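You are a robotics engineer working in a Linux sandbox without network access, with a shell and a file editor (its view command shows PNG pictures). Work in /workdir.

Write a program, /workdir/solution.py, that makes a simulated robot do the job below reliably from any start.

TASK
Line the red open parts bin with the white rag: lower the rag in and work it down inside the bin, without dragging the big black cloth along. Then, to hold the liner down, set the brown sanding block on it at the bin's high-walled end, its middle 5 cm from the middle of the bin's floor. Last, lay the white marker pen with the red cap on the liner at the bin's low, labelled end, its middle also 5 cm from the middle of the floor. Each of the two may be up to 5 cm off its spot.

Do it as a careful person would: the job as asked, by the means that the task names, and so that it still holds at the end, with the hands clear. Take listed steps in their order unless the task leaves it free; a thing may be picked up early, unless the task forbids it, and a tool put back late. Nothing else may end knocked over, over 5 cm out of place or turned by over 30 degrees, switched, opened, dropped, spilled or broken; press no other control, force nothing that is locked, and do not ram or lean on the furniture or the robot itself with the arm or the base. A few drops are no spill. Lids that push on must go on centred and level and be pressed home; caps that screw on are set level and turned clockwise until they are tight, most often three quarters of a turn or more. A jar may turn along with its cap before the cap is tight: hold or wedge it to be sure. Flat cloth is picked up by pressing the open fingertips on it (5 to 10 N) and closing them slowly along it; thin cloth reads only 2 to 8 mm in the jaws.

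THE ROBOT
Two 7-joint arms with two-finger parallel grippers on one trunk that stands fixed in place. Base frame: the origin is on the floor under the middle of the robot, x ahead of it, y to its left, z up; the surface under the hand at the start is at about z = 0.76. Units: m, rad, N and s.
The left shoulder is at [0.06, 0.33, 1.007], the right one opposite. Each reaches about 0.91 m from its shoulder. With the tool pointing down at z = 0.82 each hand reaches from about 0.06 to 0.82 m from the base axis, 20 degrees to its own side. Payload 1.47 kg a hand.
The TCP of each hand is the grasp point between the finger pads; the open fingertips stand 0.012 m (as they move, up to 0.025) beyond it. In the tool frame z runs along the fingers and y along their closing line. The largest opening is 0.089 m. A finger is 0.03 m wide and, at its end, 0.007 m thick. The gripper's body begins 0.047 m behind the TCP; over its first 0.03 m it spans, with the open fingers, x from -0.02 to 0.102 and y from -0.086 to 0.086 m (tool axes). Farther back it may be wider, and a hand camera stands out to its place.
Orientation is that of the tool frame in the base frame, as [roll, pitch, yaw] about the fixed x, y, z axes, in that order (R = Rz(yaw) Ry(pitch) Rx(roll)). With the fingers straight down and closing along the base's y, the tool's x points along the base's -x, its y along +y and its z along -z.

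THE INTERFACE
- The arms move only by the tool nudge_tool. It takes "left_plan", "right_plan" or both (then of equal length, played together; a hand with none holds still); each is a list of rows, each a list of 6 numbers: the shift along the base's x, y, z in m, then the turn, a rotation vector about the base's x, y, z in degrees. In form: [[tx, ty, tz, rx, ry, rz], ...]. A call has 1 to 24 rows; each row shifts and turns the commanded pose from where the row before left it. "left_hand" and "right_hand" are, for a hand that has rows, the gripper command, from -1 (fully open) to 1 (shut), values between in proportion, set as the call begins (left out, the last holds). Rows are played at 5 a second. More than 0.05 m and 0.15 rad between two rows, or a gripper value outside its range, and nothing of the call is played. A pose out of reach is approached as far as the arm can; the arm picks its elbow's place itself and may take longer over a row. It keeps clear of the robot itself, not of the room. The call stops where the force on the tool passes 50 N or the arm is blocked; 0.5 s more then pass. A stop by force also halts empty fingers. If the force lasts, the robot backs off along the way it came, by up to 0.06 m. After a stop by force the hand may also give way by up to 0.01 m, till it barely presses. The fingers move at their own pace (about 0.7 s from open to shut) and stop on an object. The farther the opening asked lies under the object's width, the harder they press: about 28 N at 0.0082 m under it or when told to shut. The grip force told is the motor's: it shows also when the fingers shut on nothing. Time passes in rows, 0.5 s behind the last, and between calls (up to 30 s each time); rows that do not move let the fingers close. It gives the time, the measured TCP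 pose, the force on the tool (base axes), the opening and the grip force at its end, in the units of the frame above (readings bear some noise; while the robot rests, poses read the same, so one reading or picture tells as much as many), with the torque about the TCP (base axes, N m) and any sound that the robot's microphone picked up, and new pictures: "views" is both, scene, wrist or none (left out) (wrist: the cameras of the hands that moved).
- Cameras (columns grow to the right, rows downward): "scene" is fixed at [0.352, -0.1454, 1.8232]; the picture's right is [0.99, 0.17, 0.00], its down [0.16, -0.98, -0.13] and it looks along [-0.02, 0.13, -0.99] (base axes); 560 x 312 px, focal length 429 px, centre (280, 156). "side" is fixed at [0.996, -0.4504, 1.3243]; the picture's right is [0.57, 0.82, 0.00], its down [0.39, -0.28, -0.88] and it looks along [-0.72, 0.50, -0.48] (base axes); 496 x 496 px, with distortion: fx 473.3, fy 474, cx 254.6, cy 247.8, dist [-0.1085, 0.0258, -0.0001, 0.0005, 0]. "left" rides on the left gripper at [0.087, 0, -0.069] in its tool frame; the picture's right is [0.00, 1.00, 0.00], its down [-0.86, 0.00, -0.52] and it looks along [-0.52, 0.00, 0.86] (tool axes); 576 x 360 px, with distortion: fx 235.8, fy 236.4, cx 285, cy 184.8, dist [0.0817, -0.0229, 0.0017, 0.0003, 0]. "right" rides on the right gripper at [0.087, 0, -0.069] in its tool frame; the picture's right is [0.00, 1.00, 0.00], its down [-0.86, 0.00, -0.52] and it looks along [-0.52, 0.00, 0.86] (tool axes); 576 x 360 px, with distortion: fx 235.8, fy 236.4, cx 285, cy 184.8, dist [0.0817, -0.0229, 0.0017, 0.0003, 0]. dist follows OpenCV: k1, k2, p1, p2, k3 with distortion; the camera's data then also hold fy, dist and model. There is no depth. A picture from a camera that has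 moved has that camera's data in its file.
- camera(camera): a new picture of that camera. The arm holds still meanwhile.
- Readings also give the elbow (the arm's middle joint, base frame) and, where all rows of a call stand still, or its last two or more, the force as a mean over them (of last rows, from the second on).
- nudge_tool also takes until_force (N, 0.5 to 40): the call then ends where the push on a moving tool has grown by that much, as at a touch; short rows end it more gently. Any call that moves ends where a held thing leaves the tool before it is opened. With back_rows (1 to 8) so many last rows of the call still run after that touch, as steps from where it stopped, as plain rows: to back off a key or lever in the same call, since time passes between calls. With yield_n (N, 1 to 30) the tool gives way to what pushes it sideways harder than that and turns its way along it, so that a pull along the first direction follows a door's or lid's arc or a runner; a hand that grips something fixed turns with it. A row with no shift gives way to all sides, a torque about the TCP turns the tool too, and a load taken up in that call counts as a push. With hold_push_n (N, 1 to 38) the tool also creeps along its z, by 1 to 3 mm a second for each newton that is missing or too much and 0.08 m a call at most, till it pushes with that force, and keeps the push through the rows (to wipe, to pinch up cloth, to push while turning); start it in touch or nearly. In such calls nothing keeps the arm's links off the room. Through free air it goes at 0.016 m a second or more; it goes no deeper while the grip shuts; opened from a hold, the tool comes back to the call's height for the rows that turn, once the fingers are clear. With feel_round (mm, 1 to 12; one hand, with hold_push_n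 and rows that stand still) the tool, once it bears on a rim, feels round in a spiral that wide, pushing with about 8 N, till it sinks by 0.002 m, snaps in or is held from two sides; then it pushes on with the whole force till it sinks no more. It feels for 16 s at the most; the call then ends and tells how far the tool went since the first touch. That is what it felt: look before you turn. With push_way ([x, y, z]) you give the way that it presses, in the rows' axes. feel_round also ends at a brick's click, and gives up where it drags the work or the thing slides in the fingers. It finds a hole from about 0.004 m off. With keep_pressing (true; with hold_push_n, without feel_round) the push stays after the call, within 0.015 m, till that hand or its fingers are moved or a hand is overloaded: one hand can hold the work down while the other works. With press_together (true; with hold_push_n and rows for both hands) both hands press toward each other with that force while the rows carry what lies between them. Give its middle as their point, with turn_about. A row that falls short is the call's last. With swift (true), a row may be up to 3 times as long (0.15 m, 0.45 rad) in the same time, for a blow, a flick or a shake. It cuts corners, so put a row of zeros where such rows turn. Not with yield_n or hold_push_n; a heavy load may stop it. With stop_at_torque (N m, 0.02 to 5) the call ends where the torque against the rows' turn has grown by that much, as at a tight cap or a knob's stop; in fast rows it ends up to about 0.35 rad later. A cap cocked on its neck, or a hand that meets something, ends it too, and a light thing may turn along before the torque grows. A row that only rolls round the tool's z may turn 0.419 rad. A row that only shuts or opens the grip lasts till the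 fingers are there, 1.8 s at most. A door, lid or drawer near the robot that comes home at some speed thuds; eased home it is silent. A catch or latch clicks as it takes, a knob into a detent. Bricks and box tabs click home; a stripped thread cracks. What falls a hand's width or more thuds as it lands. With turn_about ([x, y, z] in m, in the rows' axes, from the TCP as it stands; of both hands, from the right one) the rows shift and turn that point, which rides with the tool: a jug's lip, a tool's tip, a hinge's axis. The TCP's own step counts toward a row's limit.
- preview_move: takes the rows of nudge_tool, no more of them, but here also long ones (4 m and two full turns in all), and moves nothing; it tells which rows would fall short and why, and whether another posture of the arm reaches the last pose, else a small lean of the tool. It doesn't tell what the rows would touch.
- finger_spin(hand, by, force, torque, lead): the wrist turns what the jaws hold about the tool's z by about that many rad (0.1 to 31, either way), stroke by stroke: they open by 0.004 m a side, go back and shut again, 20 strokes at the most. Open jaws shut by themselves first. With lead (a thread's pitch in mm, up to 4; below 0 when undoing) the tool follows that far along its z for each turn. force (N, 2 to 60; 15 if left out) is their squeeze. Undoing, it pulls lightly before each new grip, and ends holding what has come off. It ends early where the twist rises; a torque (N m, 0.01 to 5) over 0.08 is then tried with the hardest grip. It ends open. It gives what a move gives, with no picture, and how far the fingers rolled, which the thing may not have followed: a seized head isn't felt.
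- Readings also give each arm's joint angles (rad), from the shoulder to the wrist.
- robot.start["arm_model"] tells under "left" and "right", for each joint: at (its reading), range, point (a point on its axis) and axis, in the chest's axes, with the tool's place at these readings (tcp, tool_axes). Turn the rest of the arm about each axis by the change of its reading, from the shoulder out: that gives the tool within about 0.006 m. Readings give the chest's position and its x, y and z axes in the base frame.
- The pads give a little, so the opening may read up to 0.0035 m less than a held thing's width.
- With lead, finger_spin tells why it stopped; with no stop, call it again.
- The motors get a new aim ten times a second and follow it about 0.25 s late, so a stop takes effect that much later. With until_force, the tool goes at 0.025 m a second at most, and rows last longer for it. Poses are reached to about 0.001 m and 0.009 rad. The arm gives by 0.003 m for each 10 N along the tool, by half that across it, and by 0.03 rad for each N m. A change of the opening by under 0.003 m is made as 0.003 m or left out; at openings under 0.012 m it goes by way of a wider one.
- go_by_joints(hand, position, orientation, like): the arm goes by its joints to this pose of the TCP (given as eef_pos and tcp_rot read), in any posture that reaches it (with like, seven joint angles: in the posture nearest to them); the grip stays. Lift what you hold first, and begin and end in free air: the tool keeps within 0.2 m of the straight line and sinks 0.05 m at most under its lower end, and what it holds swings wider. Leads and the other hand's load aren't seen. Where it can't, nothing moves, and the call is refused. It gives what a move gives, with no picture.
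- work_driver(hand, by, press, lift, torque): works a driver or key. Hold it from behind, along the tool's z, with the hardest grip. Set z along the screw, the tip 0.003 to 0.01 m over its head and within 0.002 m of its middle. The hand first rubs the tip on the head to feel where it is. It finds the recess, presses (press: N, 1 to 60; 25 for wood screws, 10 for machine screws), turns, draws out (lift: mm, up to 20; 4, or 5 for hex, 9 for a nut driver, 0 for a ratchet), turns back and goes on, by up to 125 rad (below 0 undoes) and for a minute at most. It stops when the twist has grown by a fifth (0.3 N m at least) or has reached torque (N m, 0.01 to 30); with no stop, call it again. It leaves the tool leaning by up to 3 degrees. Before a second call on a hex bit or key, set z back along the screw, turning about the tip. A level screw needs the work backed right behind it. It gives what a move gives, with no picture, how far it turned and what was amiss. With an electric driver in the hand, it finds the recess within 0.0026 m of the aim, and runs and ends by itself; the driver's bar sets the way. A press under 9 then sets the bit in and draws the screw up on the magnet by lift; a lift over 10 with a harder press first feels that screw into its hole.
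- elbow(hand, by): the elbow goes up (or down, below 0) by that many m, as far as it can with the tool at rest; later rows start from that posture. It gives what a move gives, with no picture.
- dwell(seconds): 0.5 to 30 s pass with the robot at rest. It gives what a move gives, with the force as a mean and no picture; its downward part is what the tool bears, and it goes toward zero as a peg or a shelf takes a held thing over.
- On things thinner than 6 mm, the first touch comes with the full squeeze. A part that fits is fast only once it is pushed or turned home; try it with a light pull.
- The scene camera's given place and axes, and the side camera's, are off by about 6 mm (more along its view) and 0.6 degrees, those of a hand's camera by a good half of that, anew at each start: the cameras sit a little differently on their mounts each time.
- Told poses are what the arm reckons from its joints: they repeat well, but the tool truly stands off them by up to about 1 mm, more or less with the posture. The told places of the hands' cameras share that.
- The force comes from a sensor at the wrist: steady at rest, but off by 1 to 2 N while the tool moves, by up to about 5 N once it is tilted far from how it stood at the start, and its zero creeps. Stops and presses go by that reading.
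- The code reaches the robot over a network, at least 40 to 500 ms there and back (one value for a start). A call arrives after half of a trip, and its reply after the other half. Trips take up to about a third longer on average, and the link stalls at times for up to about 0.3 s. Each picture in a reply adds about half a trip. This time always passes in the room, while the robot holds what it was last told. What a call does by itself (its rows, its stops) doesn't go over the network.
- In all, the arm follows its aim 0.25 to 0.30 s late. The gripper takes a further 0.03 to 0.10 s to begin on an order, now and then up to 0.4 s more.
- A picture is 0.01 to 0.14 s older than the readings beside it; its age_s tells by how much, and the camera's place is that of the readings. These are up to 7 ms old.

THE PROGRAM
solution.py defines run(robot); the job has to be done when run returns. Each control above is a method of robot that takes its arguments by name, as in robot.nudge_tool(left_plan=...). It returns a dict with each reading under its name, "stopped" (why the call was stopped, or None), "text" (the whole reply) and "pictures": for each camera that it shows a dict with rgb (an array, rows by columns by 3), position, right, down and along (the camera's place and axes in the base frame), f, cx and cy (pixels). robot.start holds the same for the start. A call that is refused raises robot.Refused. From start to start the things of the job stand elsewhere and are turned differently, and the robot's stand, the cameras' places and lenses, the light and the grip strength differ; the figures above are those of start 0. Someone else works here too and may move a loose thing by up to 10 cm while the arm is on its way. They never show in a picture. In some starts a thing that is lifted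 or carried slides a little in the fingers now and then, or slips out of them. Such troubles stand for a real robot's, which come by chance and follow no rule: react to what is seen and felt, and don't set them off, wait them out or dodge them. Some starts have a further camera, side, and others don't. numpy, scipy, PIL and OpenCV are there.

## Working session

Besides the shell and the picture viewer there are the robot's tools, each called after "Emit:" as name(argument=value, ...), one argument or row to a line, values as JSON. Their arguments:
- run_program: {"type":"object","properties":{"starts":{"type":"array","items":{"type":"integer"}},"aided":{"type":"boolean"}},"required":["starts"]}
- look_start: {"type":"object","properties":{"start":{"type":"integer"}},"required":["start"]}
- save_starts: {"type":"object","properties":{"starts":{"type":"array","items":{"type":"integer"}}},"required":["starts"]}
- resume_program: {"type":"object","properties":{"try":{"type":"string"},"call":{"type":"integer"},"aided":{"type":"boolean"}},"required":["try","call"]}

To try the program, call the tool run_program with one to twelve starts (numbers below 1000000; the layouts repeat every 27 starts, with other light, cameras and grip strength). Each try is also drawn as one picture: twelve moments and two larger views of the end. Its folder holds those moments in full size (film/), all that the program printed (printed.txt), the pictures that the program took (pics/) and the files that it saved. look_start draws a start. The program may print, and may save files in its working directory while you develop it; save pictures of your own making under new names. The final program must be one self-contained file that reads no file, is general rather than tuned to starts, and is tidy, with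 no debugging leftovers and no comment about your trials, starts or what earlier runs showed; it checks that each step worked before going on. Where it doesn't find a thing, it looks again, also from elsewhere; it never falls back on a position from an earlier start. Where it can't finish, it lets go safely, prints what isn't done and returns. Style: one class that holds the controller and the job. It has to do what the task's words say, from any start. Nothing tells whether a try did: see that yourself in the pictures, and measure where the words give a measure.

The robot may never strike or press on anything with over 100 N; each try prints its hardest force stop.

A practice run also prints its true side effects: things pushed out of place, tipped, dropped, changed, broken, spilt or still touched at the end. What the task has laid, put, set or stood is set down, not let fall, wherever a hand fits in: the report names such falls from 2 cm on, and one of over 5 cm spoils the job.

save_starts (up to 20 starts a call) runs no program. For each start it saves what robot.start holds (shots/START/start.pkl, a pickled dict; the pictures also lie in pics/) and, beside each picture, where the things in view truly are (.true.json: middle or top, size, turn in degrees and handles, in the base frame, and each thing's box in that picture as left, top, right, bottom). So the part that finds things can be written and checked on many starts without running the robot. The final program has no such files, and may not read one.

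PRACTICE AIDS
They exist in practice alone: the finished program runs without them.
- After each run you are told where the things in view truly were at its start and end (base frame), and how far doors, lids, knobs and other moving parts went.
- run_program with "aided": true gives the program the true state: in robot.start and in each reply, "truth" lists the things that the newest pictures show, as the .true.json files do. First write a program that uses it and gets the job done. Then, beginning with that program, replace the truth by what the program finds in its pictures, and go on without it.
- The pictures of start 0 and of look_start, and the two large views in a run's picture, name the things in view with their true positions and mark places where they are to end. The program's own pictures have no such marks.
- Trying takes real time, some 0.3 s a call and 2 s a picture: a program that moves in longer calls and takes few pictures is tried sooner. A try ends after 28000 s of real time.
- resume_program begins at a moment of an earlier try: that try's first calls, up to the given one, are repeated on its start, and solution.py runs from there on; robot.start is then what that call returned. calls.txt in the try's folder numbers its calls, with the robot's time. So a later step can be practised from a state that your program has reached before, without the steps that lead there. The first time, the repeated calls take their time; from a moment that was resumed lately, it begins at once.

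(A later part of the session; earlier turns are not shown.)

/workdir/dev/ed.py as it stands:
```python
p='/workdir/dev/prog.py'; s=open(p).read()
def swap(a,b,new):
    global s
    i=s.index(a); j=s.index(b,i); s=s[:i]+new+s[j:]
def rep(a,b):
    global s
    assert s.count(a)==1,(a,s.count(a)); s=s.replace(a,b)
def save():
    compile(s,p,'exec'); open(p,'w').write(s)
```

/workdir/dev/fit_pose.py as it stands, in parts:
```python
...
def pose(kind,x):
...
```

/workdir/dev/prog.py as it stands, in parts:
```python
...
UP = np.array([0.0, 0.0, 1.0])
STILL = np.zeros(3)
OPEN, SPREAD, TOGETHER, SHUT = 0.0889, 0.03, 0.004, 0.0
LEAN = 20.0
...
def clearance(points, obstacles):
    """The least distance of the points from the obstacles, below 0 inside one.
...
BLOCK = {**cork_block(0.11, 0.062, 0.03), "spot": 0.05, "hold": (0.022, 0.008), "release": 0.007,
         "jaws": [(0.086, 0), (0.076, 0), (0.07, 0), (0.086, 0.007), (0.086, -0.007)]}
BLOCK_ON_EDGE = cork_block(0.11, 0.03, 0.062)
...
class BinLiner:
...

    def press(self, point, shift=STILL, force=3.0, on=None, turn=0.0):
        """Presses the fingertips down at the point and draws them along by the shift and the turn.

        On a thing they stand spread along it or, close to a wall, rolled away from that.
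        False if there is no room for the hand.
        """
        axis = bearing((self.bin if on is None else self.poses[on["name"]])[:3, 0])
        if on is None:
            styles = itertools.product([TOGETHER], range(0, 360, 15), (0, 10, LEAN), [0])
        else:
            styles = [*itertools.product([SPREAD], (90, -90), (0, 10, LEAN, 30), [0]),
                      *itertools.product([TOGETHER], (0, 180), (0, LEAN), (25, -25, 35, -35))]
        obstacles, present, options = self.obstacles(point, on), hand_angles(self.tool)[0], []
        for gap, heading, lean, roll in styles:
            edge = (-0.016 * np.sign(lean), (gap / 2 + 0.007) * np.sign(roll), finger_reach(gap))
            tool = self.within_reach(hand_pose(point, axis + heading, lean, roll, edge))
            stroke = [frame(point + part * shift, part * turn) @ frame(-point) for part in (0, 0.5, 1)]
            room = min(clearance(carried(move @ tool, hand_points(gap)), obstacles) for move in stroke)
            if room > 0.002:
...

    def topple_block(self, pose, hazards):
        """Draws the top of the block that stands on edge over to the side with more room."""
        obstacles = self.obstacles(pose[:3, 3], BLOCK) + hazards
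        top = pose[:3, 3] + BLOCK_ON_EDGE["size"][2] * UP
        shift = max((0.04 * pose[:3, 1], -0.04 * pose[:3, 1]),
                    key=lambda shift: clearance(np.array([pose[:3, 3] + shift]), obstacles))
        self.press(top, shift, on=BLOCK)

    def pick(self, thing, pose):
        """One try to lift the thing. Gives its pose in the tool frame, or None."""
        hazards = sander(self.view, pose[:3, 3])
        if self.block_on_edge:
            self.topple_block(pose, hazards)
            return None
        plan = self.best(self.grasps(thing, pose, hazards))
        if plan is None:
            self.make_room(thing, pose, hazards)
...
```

```bash
cd /workdir; grep -E '  press|truth sand|see sanding block.* \[|best 0' runs/028_start2/log.txt | cut -c1-135 | head -24; python3 -c "
import sys; sys.path.insert(0,'dev'); import prog; print('ok')"
```

```text
  #12 see sanding block [ 0.454 -0.205  0.76 ] err [ -1.8  -6.8 -16. ] 18.9 tilt 90 [1.   0.69 0.05] sc 675
  #12 see sanding block EDGE [ 0.453 -0.193  0.76 ] err [-3.1  4.5  0. ] 3.2 tilt 90 [1.   0.91 0.01] sc 1155
  #14 see sanding block EDGE [ 0.454 -0.196  0.76 ] err [-2.2  1.7  0. ] 0.3 tilt 90 [1.   0.92 0.  ] sc 2056
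  press [ 0.454 -0.196  0.822] [ 0.03  -0.027 -0.   ] 
  truth sanding block [0.457, -0.198, 0.791] 48.0 -> [0.486, -0.223, 0.791] 48.0 90
  #20 see sanding block EDGE [ 0.483 -0.222  0.76 ] err [-3.5  2.5  0. ] 0.1 tilt 90 [1.  0.9 0. ] sc 2065
  press [ 0.483 -0.222  0.822] [-0.03   0.027  0.   ] 
  truth sanding block [0.487, -0.224, 0.791] 48.0 -> [0.457, -0.196, 0.791] 48.0 90
  #26 see sanding block EDGE [ 0.456 -0.195  0.76 ] err [-0.8  1.4  0. ] -0.0 tilt 90 [1.   0.86 0.  ] sc 2159
  press [ 0.456 -0.195  0.822] [ 0.03  -0.027 -0.   ] 
  truth sanding block [0.458, -0.195, 0.791] 48.0 -> [0.486, -0.222, 0.791] 48.0 90
  #32 see sanding block EDGE [ 0.483 -0.219  0.76 ] err [-2.7  2.9  0. ] -0.1 tilt 90 [1.   0.89 0.  ] sc 2018
  press [ 0.483 -0.219  0.822] [ 0.03  -0.027 -0.   ] 
  truth sanding block [0.487, -0.221, 0.791] 48.0 -> [0.516, -0.247, 0.791] 49.0 90
  #38 see sanding block EDGE [ 0.513 -0.245  0.76 ] err [-3.3  1.9  0. ] 0.4 tilt 90 [1.  0.9 0. ] sc 2074
  press [ 0.513 -0.245  0.822] [-0.03   0.026  0.   ] 
  truth sanding block [0.516, -0.247, 0.791] 48.0 -> [0.487, -0.222, 0.791] 48.0 90
  #45 see sanding block EDGE [ 0.487 -0.223  0.76 ] err [ 1.4 -0.6  0. ] -1.2 tilt 90 [1.   0.87 0.  ] sc 1881
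  press [ 0.487 -0.223  0.822] [ 0.029 -0.027 -0.   ] 
  truth sanding block [0.486, -0.222, 0.791] 48.0 -> [0.516, -0.249, 0.791] 48.0 90
  #51 see sanding block EDGE [ 0.515 -0.249  0.76 ] err [-0.6  0.4  0. ] 0.6 tilt 90 [1.  0.9 0. ] sc 2409
  press [ 0.515 -0.249  0.822] [ 0.03  -0.026 -0.   ] 
  truth sanding block [0.516, -0.249, 0.791] 48.0 -> [0.544, -0.271, 0.791] 58.0 90
  #57 see sanding block EDGE [ 0.543 -0.271  0.76 ] err [-1.2  0.3  0. ] 0.2 tilt 90 [1.   0.89 0.  ] sc 2327
ok
```

```bash
cd /workdir; python3 - <<'E'
import sys; sys.path.insert(0,'dev')
from ed import *
rep("def press(self, point, shift=STILL, force=3.0, on=None, turn=0.0):","def press(self, point, shift=STILL, force=3.0, on=None, turn=0.0, leans=(0, 10, LEAN)):")
rep("range(0, 360, 15), (0, 10, LEAN), [0])","range(0, 360, 15), leans, [0])")
rep("itertools.product([SPREAD], (90, -90), (0, 10, LEAN, 30), [0])","itertools.product([SPREAD], (90, -90), (*leans, 30), [0])")
swap('    def topple_block','    def pick(','''    def topple_block(self, pose, hazards):
        """Draws the block that stands on edge over, with the fingertips' edge, where there is room."""
        obstacles = self.obstacles(pose[:3, 3], BLOCK) + hazards
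        top = pose[:3, 3] + BLOCK_ON_EDGE["size"][2] * UP
        shifts = sorted((0.04 * pose[:3, 1], -0.04 * pose[:3, 1]),
                        key=lambda shift: -clearance(np.array([pose[:3, 3] + shift]), obstacles))
        for shift in shifts:
            if self.press(top, shift, on=BLOCK, leans=(LEAN,)):
                return

''')
save()
E
```

```text
(no output)
```

Emit:
resume_program(
  try="019_start2",
  call=67,
  aided=true,
)

```text
start 2: the program ran to its end; ended at 317 s after 116 calls; force stops 0; side effects: none; picture: runs/029_start2/film.png
truly, at the start (base frame, m): white rag middle [0.728, -0.035, 0.771], its own corners [[0.571, -0.034, 0.762], [0.65, -0.093, 0.761], [0.902, -0.116, 0.761], [0.785, 0.069, 0.761]], 90% lying open; red parts bin middle [0.414, 0.066, 0.822], turned -18.0 degrees; sanding block middle [0.456, -0.193, 0.775], turned 7.0 degrees; reject bin top [0.414, 0.066, 0.764], turned -18.0 degrees; marker pen middle [0.446, 0.3, 0.769], turned -93.0 degrees
truly, at the end (base frame, m): white rag middle [0.728, -0.035, 0.771], its own corners [[0.571, -0.034, 0.762], [0.65, -0.093, 0.761], [0.902, -0.116, 0.761], [0.785, 0.069, 0.761]], 90% lying open; red parts bin middle [0.414, 0.066, 0.823], turned -18.0 degrees; sanding block middle [0.422, 0.103, 0.779], turned 120.0 degrees; reject bin top [0.414, 0.066, 0.764], turned -18.0 degrees; marker pen middle [0.446, 0.3, 0.769], turned -93.0 degrees; sander lever middle [0.63, -0.421, 0.867], turned to -11.0 degrees (shut -11.0, open 1.0)
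truly, parts that move: sander lever turns from -11 (shut) to 1 (open) degrees: -11 at the start, -11 to -11 on the way, -11 at the end; sander pad turns from 0 (shut) to 360 (open) degrees: -0 at the start, -0 to -0 on the way, -0 at the end; blow gun trigger turns from 0 (shut) to 15 (open) degrees: -0 at the start, -0 to -0 on the way, -0 at the end
The sanding block is set down 1.2 cm from its spot.
```

```bash
cd /workdir; grep -E 'truth sand|hold_|  best' runs/029_start2/log.txt | cut -c1-110 | head -32
```

```text
  best 20 0.0129 [138.  20.   0.] tw 118
#17 t=151.0/72 r n=9 hold_=3.00 [0.479, -0.217, 0.853] F [-0.3, 0.6, 5.6] gap 0.03 J7 -2.0 
  truth sanding block [0.457, -0.198, 0.791] 48.0 -> [0.477, -0.215, 0.794] 53.0 111
  truth sanding block [0.477, -0.215, 0.794] 53.0 -> [0.467, -0.207, 0.791] 53.0 90
  best 20 0.0130 [142.  20.   0.] tw 124
#23 t=164.4/106 r n=9 hold_=3.00 [0.491, -0.225, 0.853] F [0.4, 0.4, 3.2] gap 0.0304 J7 -2.1 
  truth sanding block [0.468, -0.207, 0.791] 53.0 -> [0.487, -0.221, 0.794] 53.0 116
  truth sanding block [0.487, -0.221, 0.794] 53.0 -> [0.477, -0.213, 0.791] 53.0 90
  best 20 0.0130 [144.  20.   0.] tw 127
#29 t=177.7/136 r n=9 hold_=3.00 [0.501, -0.232, 0.85] F [-0.5, -0.3, 2.9] gap 0.0296 J7 -2.1 
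  truth sanding block [0.478, -0.212, 0.791] 53.0 -> [0.51, -0.236, 0.791] 53.0 90
  best 20 0.0112 [-36.  20.   0.] tw -48
#36 t=196.2/166 r n=9 hold_=3.00 [0.479, -0.214, 0.848] F [0.0, -0.4, -0.1] gap 0.0304 J7 1.5 
  best 20 0.0130 [-37.  20.   0.] tw -48
#42 t=210.2/193 r n=9 hold_=3.00 [0.55, -0.265, 0.848] F [-0.1, 0.1, -0.1] gap 0.03 J7 1.2 
  truth sanding block [0.511, -0.236, 0.791] 54.0 -> [0.527, -0.248, 0.78] 51.0 170
  truth sanding block [0.527, -0.248, 0.78] 51.0 -> [0.52, -0.242, 0.775] 51.0 180
  best 10 0.0292 [52. 20.  0.] tw 40
  best 10 0.0292 [51. 20.  0.] tw 39
  best 10 0.0292 [49. 20.  0.] tw 36
  truth sanding block [0.521, -0.233, 0.775] 49.0 -> [0.52, -0.234, 0.968] 49.0 180
  best 152 0.0044 [119.  20.   0.] tw 68
  truth sanding block [0.52, -0.233, 0.968] 49.0 -> [0.426, 0.104, 0.967] 120.0 180
  best 172 0.0044 [120.  20.   0.] tw 68
  truth sanding block [0.422, 0.105, 0.968] 121.0 -> [0.421, 0.105, 0.785] 120.0 176
```

```bash
cd /workdir; wc -l dev/prog.py; cat solution.py; cat dev/stub.py
```

```text
1197 dev/prog.py
import sys; sys.path.insert(0,'/workdir/dev')
from harness import *
def run(robot):
    d=Dev(robot); d.hand='right'; d.find_bin(); d.calibrate()
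    d.put_in(BLOCK); d.park()
import sys; sys.path.insert(0,'/workdir/dev')
from harness import *
def run(robot): Dev(robot).run()
```

```bash
cd /workdir; sed -n 1,420p dev/prog.py
```

```text
"""Lines the red parts bin with the white rag and weighs the liner down with the block and the pen.

Poses are 4 x 4 matrices in the base frame, angles are in degrees. A thing's frame lies under its
middle; in the bin's frame x runs across the bin and y toward its high wall. A hand's heading is
the direction in which its camera stands out, and its lean raises that camera.
"""
import functools
import itertools

import cv2
import numpy as np
from scipy.spatial.transform import Rotation

TABLE = 0.76
FLOOR = TABLE + 0.007               # top of the liner in the bin
CLEAR = TABLE + 0.19                # TCP height at which the hand passes over everything
SAG = 0.03                          # allowance for a load that slides or tilts in the fingers
RIM, LOW_RIM = 0.125, 0.066
HALF_WIDTH, HALF_LENGTH = 0.075, 0.1175

SHOULDER = {"left": np.array([0.06, 0.33, 1.007]), "right": np.array([0.06, -0.33, 1.007])}
CAMERA = np.array([0.087, 0.0, -0.069])
FINGERS_DOWN = np.diag([1.0, -1.0, -1.0])
UP = np.array([0.0, 0.0, 1.0])
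STILL = np.zeros(3)
OPEN, SPREAD, TOGETHER, SHUT = 0.0889, 0.03, 0.004, 0.0
LEAN = 20.0

PINCH_GAP, PINCH_DEPTH = 0.045, 0.045
FOLD = 0.002                        # a thinner pinch is a mere crease, from which the rag hangs askew
# The fingertips' way in the bin's frame. The hanging rag is drawn in over the low wall, along the
# floor to the high wall, and its corner is then brought back and down.
LAYING_PATH = [(0.02, -0.15, 0.41), (0.02, -0.15, 0.29), (0.02, -0.09, 0.22), (0.01, -0.02, 0.16),
               (-0.01, 0.08, 0.14), (-0.02, 0.11, 0.14), (-0.02, 0.075, 0.14), (-0.02, 0.05, 0.075)]


# ---------------------------------------------------------------- geometry

def wrap(angle):
    return (angle + 180.0) % 360.0 - 180.0


def direction(angle):
    return np.array([np.cos(np.radians(angle)), np.sin(np.radians(angle)), 0.0])


def bearing(vector):
    return np.degrees(np.arctan2(vector[1], vector[0]))


def frame(position=(0, 0, 0), yaw=0.0, lean=0.0, roll=0.0):
    pose = np.eye(4)
    pose[:3, :3] = Rotation.from_euler("ZXY", [yaw, roll, -lean], degrees=True).as_matrix()
    pose[:3, 3] = position
    return pose


def carried(pose, points):
    return np.asarray(points, float) @ pose[:3, :3].T + pose[:3, 3]


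def at_height(pose, z):
    return frame((z - pose[2, 3]) * UP) @ pose


def apart(a, b):
    """The level distance between two poses."""
    return np.linalg.norm(a[:2, 3] - b[:2, 3])


def in_work_area(points):
    """Whether the points lie ahead of the robot and within the reach of a hand."""
    distances = [np.linalg.norm((points - shoulder)[..., :2], axis=-1) for shoulder in SHOULDER.values()]
    return (points[..., 0] > 0.15) & (np.minimum(*distances) < 0.9)


def step_between(before, after):
    """The shift and the turn from one pose to another, as a row of a plan."""
    turn = Rotation.from_matrix(after[:3, :3] @ before[:3, :3].T).as_rotvec(True)
    return [float(value) for value in (*(after - before)[:3, 3], *turn)]


def box(low, high):
    return np.array(list(itertools.product(*zip(low, high))))


def strand(corners, spacing=0.007):
    """Points along the line through the corners."""
    corners = np.asarray(corners, float)
    return np.vstack([np.linspace(a, b, int(np.linalg.norm(b - a) / spacing) + 2)
                      for a, b in zip(corners, corners[1:])])


def clearance(points, obstacles):
    """The least distance of the points from the obstacles, below 0 inside one.

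    An obstacle is an upright prism: (pose, low corner, high corner, top, radius added all round).
    """
    least = np.inf
    for pose, low, high, top, radius in obstacles:
        local = (points - pose[:3, 3]) @ pose[:3, :3]
        over = np.maximum(low - local[:, :2], local[:, :2] - high)
        beside = np.hypot(*np.maximum(over, 0).T) + np.minimum(over.max(axis=1), 0) - radius
        over = np.array([beside, local[:, 2] - top])
        least = min(least, np.min(np.hypot(*np.maximum(over, 0)) + np.minimum(over.max(axis=0), 0)))
    return least


# ---------------------------------------------------------------- the hand

def finger_reach(gap):
    """How far the fingertips stand beyond the TCP at this opening."""
    return np.sqrt(0.055 ** 2 - (0.0355 - (OPEN - gap) / 2) ** 2) - 0.030


def finger_edge(gap):
    """One edge of a finger and its linkage in the tool frame, from the pad to the body."""
    tip, pad = finger_reach(gap), gap / 2
    crank = np.arcsin((0.0355 - (OPEN - gap) / 2) / 0.055) + np.radians(28)
    knuckle = (0.007, 0.035 + 0.056 * np.sin(crank), -0.091 + 0.056 * np.cos(crank))
    return np.array([(0.012, pad, tip - 0.046), (0.016, pad, tip), (0.016, pad + 0.007, tip),
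                     (0.016, pad + 0.013, tip - 0.012), (0.012, pad + 0.017, tip - 0.046),
                     knuckle, (0.007, 0.05, -0.09)])


def fingers(gap):
    """The two fingers as convex pieces in the tool frame."""
    edge = finger_edge(gap)[:-1]
    finger = np.vstack([edge, edge * (-1, 1, 1)])
    return [finger, finger * (1, -1, 1)]


@functools.lru_cache
def hand_points(gap):
    """Points on the outer edges of the gripper and its camera, in the tool frame."""
    body = [(0.02, 0.0, -0.047), (0.02, 0.05, -0.047), (0.027, 0.05, -0.09), (0.034, 0.04, -0.155)]
    camera = [(0.035, 0.013, -0.125), (0.078, 0.013, -0.079), (0.099, 0.013, -0.067),
              (0.112, 0.013, -0.087), (0.092, 0.013, -0.1)]
    housing = [(-0.03, 0.016, -0.083), (-0.056, 0.016, -0.083), (-0.056, 0.016, -0.12)]
    quarter = np.vstack([strand(finger_edge(gap)), strand(body)])
    half = np.vstack([quarter, quarter * (-1, 1, 1), strand(camera), strand(housing)])
    return np.vstack([half, half * (1, -1, 1)])


def hand_pose(point, heading, lean=0.0, roll=0.0, anchor=(0.0, 0.0, 0.0)):
    """The tool pose that has the anchor, a point in the tool frame, at the point."""
    pose = frame(point, heading, lean, roll)
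    pose[:3, :3] = pose[:3, :3] @ FINGERS_DOWN
    return pose @ frame(-np.asarray(anchor))


def tips_at(point, gap, heading, lean=0.0, roll=0.0):
    return hand_pose(point, heading, lean, roll, finger_reach(gap) * UP)


def hand_angles(pose):
    """Heading, lean and roll of a tool pose."""
    heading, roll, pitch = Rotation.from_matrix(pose[:3, :3] @ FINGERS_DOWN).as_euler("ZXY", True)
    return np.array([heading, -pitch, roll])


# ---------------------------------------------------------------- pictures

def ramp(values, low, high):
    return np.clip((values - low) / (high - low), 0.0, 1.0)


def square(size):
    return np.ones((size, size), np.uint8)


def project(view, points):
    local = (np.asarray(points, float) - view["position"]) @ view["axes"]
    return local[..., :2] / np.maximum(local[..., 2:], 0.01) * view["focal"] + view["centre"]


def paint(image, pixels):
    """Fills the convex hull of the pixels with ones."""
    cv2.fillConvexPoly(image, cv2.convexHull(np.round(pixels * 16).astype(np.int32)), 1, shift=4)


def silhouette(view, pieces, pose):
    mask = np.zeros(view["rgb"].shape[:2], np.uint8)
    for piece in pieces:
        paint(mask, project(view, carried(pose, piece)))
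    return mask


def without(view, pieces, pose, margin=0):
    """The view in which the pieces, and that many pixels around them, count as not seen."""
    hidden = cv2.dilate(silhouette(view, pieces, pose), square(2 * margin + 1))
    return {**view, "seen": view["seen"] * (1 - hidden)}


def make_view(picture, offset=0.0):
    """A picture without distortion, with maps of how much each pixel has of the job's colours."""
    focal = np.array([picture["f"], picture.get("fy", picture["f"])])
    centre = np.array([picture["cx"], picture["cy"]])
    lens = np.array([[focal[0], 0, centre[0]], [0, focal[1], centre[1]], [0, 0, 1]])
    distortion = np.array(picture.get("dist", np.zeros(5)), float)
    rgb = cv2.GaussianBlur(np.asarray(picture["rgb"], np.float32), (3, 3), 0.6)
    view = {"position": np.array(picture["position"]) - offset, "focal": focal, "centre": centre,
            "axes": np.array([picture["right"], picture["down"], picture["along"]]).T,
            "rgb": cv2.undistort(rgb, lens, distortion)}
    seen = cv2.undistort(np.ones(rgb.shape[:2], np.float32), lens, distortion) > 0.99
    r, g, b = cv2.split(view["rgb"])
    warm, yellow = (r - g) / (r + g + 20), (g - b) / (g + b + 20)
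    view["seen"] = seen.astype(np.float32)
    view["red"] = ramp(warm - np.maximum(yellow, 0), 0.13, 0.25) * ramp(r - g, 15, 30)
    view["brown"] = ramp(yellow - 0.15 * warm, 0.05, 0.09)
    view["cork"] = ramp(yellow - 0.6 * warm, 0.03, 0.06) * ramp(warm, 0.0, 0.04) * ramp(g, 40, 70)
    view["white"] = ramp(np.minimum(g, b), 110, 150) * (1 - ramp(np.abs(warm + yellow), 0.1, 0.18))
    view["blue"] = ramp(-warm - yellow, 0.18, 0.28)
    return view


def sample(view, image, points):
    """The image's values where the points, a list or a grid of them, appear."""
    pixels = project(view, points).astype(np.float32)
    grid = pixels if pixels.ndim == 3 else pixels[None]
    values = cv2.remap(image, grid[..., 0], grid[..., 1], cv2.INTER_LINEAR)
    return values if pixels.ndim == 3 else values[0]


def level_grid(middle, half, z, cell):
    """A square grid of points on the level z. Its columns run along x, its rows along y."""
    steps = np.arange(-half, half, cell)
    x, y = np.meshgrid(middle[0] + steps, middle[1] + steps)
    return np.dstack([x, y, np.full_like(x, z)])


def strongest(response):
    return np.unravel_index(np.argmax(response), response.shape)


# ---------------------------------------------------------------- the rigid things

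def bin_faces():
    """The floor and the four walls, which lean out a little, each as its corners."""
    def corner(x, y, z):
        inset = 0.004 * (1 - z / RIM)
        return x * (HALF_WIDTH - inset), y * (HALF_LENGTH - inset), z

    def wall(a, b, top):
        return np.array([corner(*end, z) for end in (a, b) for z in (0.0, top)])

    floor = np.array([corner(x, y, 0.0) for x in (-1, 1) for y in (-1, 1)])
    return [floor, wall((-1, -1), (-1, 1), RIM), wall((1, -1), (1, 1), RIM),
            wall((-1, 1), (1, 1), RIM), wall((-1, -1), (1, -1), LOW_RIM)]


def cork_block(*size):
    half = np.array(size) * (0.5, 0.5, 0)
    return {"name": "sanding block", "size": np.array(size),
            "shape": {"cork": [box(-half, size - half)]}}


def rod(start, end, radius=0.009):
    return np.array([(x, *(radius * direction(angle)[:2] + (0, radius)))
                     for x in (start, end) for angle in range(0, 360, 45)])


# "shape" holds the convex pieces that show in each colour, "hollow" the part that may show any.
# For the things that go into the bin, "spot" is their place along it, "hold" where the fingertips
# take them (ahead of the middle, above the underside), "jaws" the ways to come down on them
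# (opening, sidestep), and "release" how far the fingers open to let go.
BIN = {"name": "red bin", "size": np.array([2 * HALF_WIDTH, 2 * HALF_LENGTH, RIM]),
       "shape": {"red": bin_faces()},
       "hollow": np.vstack([box((-0.062, -0.104, 0.012), (0.062, 0.104, LOW_RIM - 0.012)),
                            box((-0.062, -0.06, 0.012), (0.062, 0.104, RIM - 0.012))])}
BLOCK = {**cork_block(0.11, 0.062, 0.03), "spot": 0.05, "hold": (0.022, 0.008), "release": 0.007,
         "jaws": [(0.086, 0), (0.076, 0), (0.07, 0), (0.086, 0.007), (0.086, -0.007)]}
BLOCK_ON_EDGE = cork_block(0.11, 0.03, 0.062)
PEN = {"name": "marker pen", "size": np.array([0.135, 0.017, 0.018]),
       "shape": {"red": [rod(0.0155, 0.0675, 0.0095), rod(-0.0675, -0.0595)],
                 "white": [rod(-0.0595, 0.0155)]},
       "spot": -0.05, "hold": (0.018, 0.0072), "release": 0.011,
       "jaws": [(0.05, 0), (0.036, 0), (0.027, 0), (0.036, 0.005), (0.036, -0.005)]}

# The finest steps (x, y, z, yaw) in fitting a thing that lies on a level or is in the fingers.
ON_LEVEL = np.array([(5, 0, 0, 0), (0, 5, 0, 0), (0, 0, 0, 3), (0, 3, 0, 3), (0, 3, 0, -3),
                     (5, 0, 0, 3), (5, 0, 0, -3)]) * (1e-4, 1e-4, 1e-4, 0.1)
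LENGTHWISE = ON_LEVEL[:1]


def solid(thing, pose):
    half = thing["size"][:2] / 2
    return pose, -half, half, thing["size"][2], 0.0


def footprint(thing):
    return strand(box(-thing["size"] / 2, thing["size"] / 2) * (1, 1, 0))


def bin_walls(pose):
    """The obstacles for a hand that works inside the bin."""
    x, y, post = HALF_WIDTH - 0.005, HALF_LENGTH - 0.0065, HALF_WIDTH - 0.014
    return [(pose, low, high, top, 0.0) for low, high, top in (
        ((x, -0.2), (0.2, 0.2), RIM), ((-0.2, -0.2), (-x, 0.2), RIM), ((-x, y), (x, 0.3), RIM),
        ((-x, -0.3), (x, -y), LOW_RIM), ((post, -0.2), (x, -y), RIM), ((-x, -0.2), (-post, -y), RIM))]


def sander(view, middle):
    """The obstacles of the air sander (pad, blue dome, motor), if it stands near the middle."""
    cell = 0.004
    ground = level_grid(middle, 0.25, TABLE + 0.025, cell)
    radius = np.linalg.norm(level_grid((0, 0), 20.5 * cell, 0.0, cell) + cell / 2 * (1 - UP), axis=2)
    dome = ((radius > 0.04) & (radius < 0.062)) * 1.0
    kernel = (dome - (radius > 0.064)) / dome.sum()
    response = cv2.filter2D(sample(view, view["blue"], ground), -1, kernel)
    if response.max() < 0.15:
        return []
    pose = at_height(frame(ground[strongest(response)]), TABLE)
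    return [(pose, (0, 0), (0, 0), top, radius)
            for top, radius in ((0.02, 0.075), (0.04, 0.062), (0.112, 0.04))]


def covered(view, colour, pieces, pose):
    """How many pixels in the outline of the pieces are seen to have the colour, and how many not."""
    outlines = [project(view, carried(pose, piece)) for piece in pieces]
    every = np.vstack(outlines)
    low = np.maximum(np.floor(every.min(axis=0)).astype(int), 0)
    high = np.minimum(np.ceil(every.max(axis=0)).astype(int) + 1, view["seen"].shape[::-1])
    if (high <= low).any():
        return np.zeros(2)
    mask = np.zeros((high - low)[::-1], np.uint8)
    for outline in outlines:
        paint(mask, outline - low)
    window = np.s_[low[1]:high[1], low[0]:high[0]]
    seen = view["seen"][window] * mask
    hits = np.sum(seen * view[colour][window])
    return np.array([hits, seen.sum() - hits])


def evidence(view, thing, pose):
    """For each colour of the thing, how many pixels speak for this pose and how many against."""
    counts = np.array([covered(view, *part, pose) for part in thing["shape"].items()])
    if "hollow" in thing:
        counts[0, 1] -= covered(view, "red", [thing["hollow"]], pose)[1]
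    return counts


def score(view, thing, pose):
    return evidence(view, thing, pose).sum(axis=0) @ (1, -1)


def settle(view, thing, pose, moves):
    """Moves the thing by ever smaller steps till it covers its colours best."""
    best = score(view, thing, pose)
    for size in (16, 8, 4, 2, 1):
        steps = [frame(step[:3], step[3]) for step in size * np.vstack([moves, -moves])]
        improved = True
        while improved:
            improved = False
            for step in steps:
                value = score(view, thing, pose @ step)
                if value > best:
                    best, pose, improved = value, pose @ step, True
    return pose


def likely_poses(view, thing, middle, half):
    """For each turn of the thing its likeliest pose around the middle, the best ones first."""
    cell, contrast = (0.008, 0.2) if thing is BIN else (0.003, 0.7)
    reach = int(np.linalg.norm(thing["size"][:2]) / 2 / cell) + 6
    ground = level_grid(middle, half, middle[2] + 0.75 * thing["size"][2], cell)
    plans = {colour: sample(view, view[colour] * view["seen"], ground) for colour in thing["shape"]}
    found = []
    for yaw in range(0, 180 if "cork" in plans else 360, 10):
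        response = in_work_area(ground) - 1.0
        for colour, plan in plans.items():
            inside = np.zeros((2 * reach + 1,) * 2, np.uint8)
            for piece in thing["shape"][colour]:
                paint(inside, carried(frame(yaw=yaw), piece)[:, :2] / cell + reach)
            ring = cv2.dilate(inside, square(9)) - cv2.dilate(inside, square(3))
            kernel = inside / inside.sum() - contrast * ring / ring.sum()
            response = response + cv2.filter2D(plan, -1, kernel, borderType=cv2.BORDER_CONSTANT)
        pose = frame((*ground[strongest(response)][:2], middle[2]), yaw)
        found.append((score(view, thing, pose) if thing is BIN else response.max(), pose))
    return [pose for _, pose in sorted(found, key=lambda item: -item[0])]


def surroundings(view, thing, pose):
    """For each colour of the thing, how many pixels around it have that colour, and how many not."""
    margin = box((-0.012, -0.012, 0), (0.012, 0.012, 0))
    counts = []
    for colour, pieces in thing["shape"].items():
        wider = [np.vstack([piece + shift for shift in margin]) for piece in pieces]
        counts.append(covered(view, colour, wider, pose) - covered(view, colour, pieces, pose))
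    return np.array(counts)


def match(view, thing, pose):
    """How the picture bears a pose out: the thing's share in sight, its colour on and around it."""
    sight = [sample(view, view["seen"], carried(pose, np.vstack(list(map(strand, pieces))))).mean()
             for pieces in thing["shape"].values()]
    on, around = ([hits / max(hits + misses, 1) for hits, misses in counts(view, thing, pose)]
                  for counts in (evidence, surroundings))
    return min(sight), min(on), min(around)


def locate(view, thing, middle, half, before=None):
    """The pose of the thing within half of the middle and on its level, or None.

    Given its pose before, it is taken to be still there unless another pose suits clearly better.
    """
    def merit(pose):
        spill = 0 if thing is BIN else surroundings(view, thing, pose)[:, 0].sum()
        return score(view, thing, pose) - 0.3 * spill

    poses = likely_poses(view, thing, middle, half)
    if before is not None:
        poses = [pose for pose in poses if pose[:3, 0] @ before[:3, 0] > 0.7]
    elif thing is BIN:
        poses = poses[:3] + [pose @ frame(yaw=180) for pose in poses[:3]]
    fits = [settle(view, thing, pose, ON_LEVEL) for pose in poses[:6 if thing is BIN else 3]]
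    pose = max(fits, key=merit)
    if before is not None:
        stayed = settle(view, thing, before, ON_LEVEL)
        pose = stayed if merit(stayed) > 0.93 * merit(pose) else pose
```

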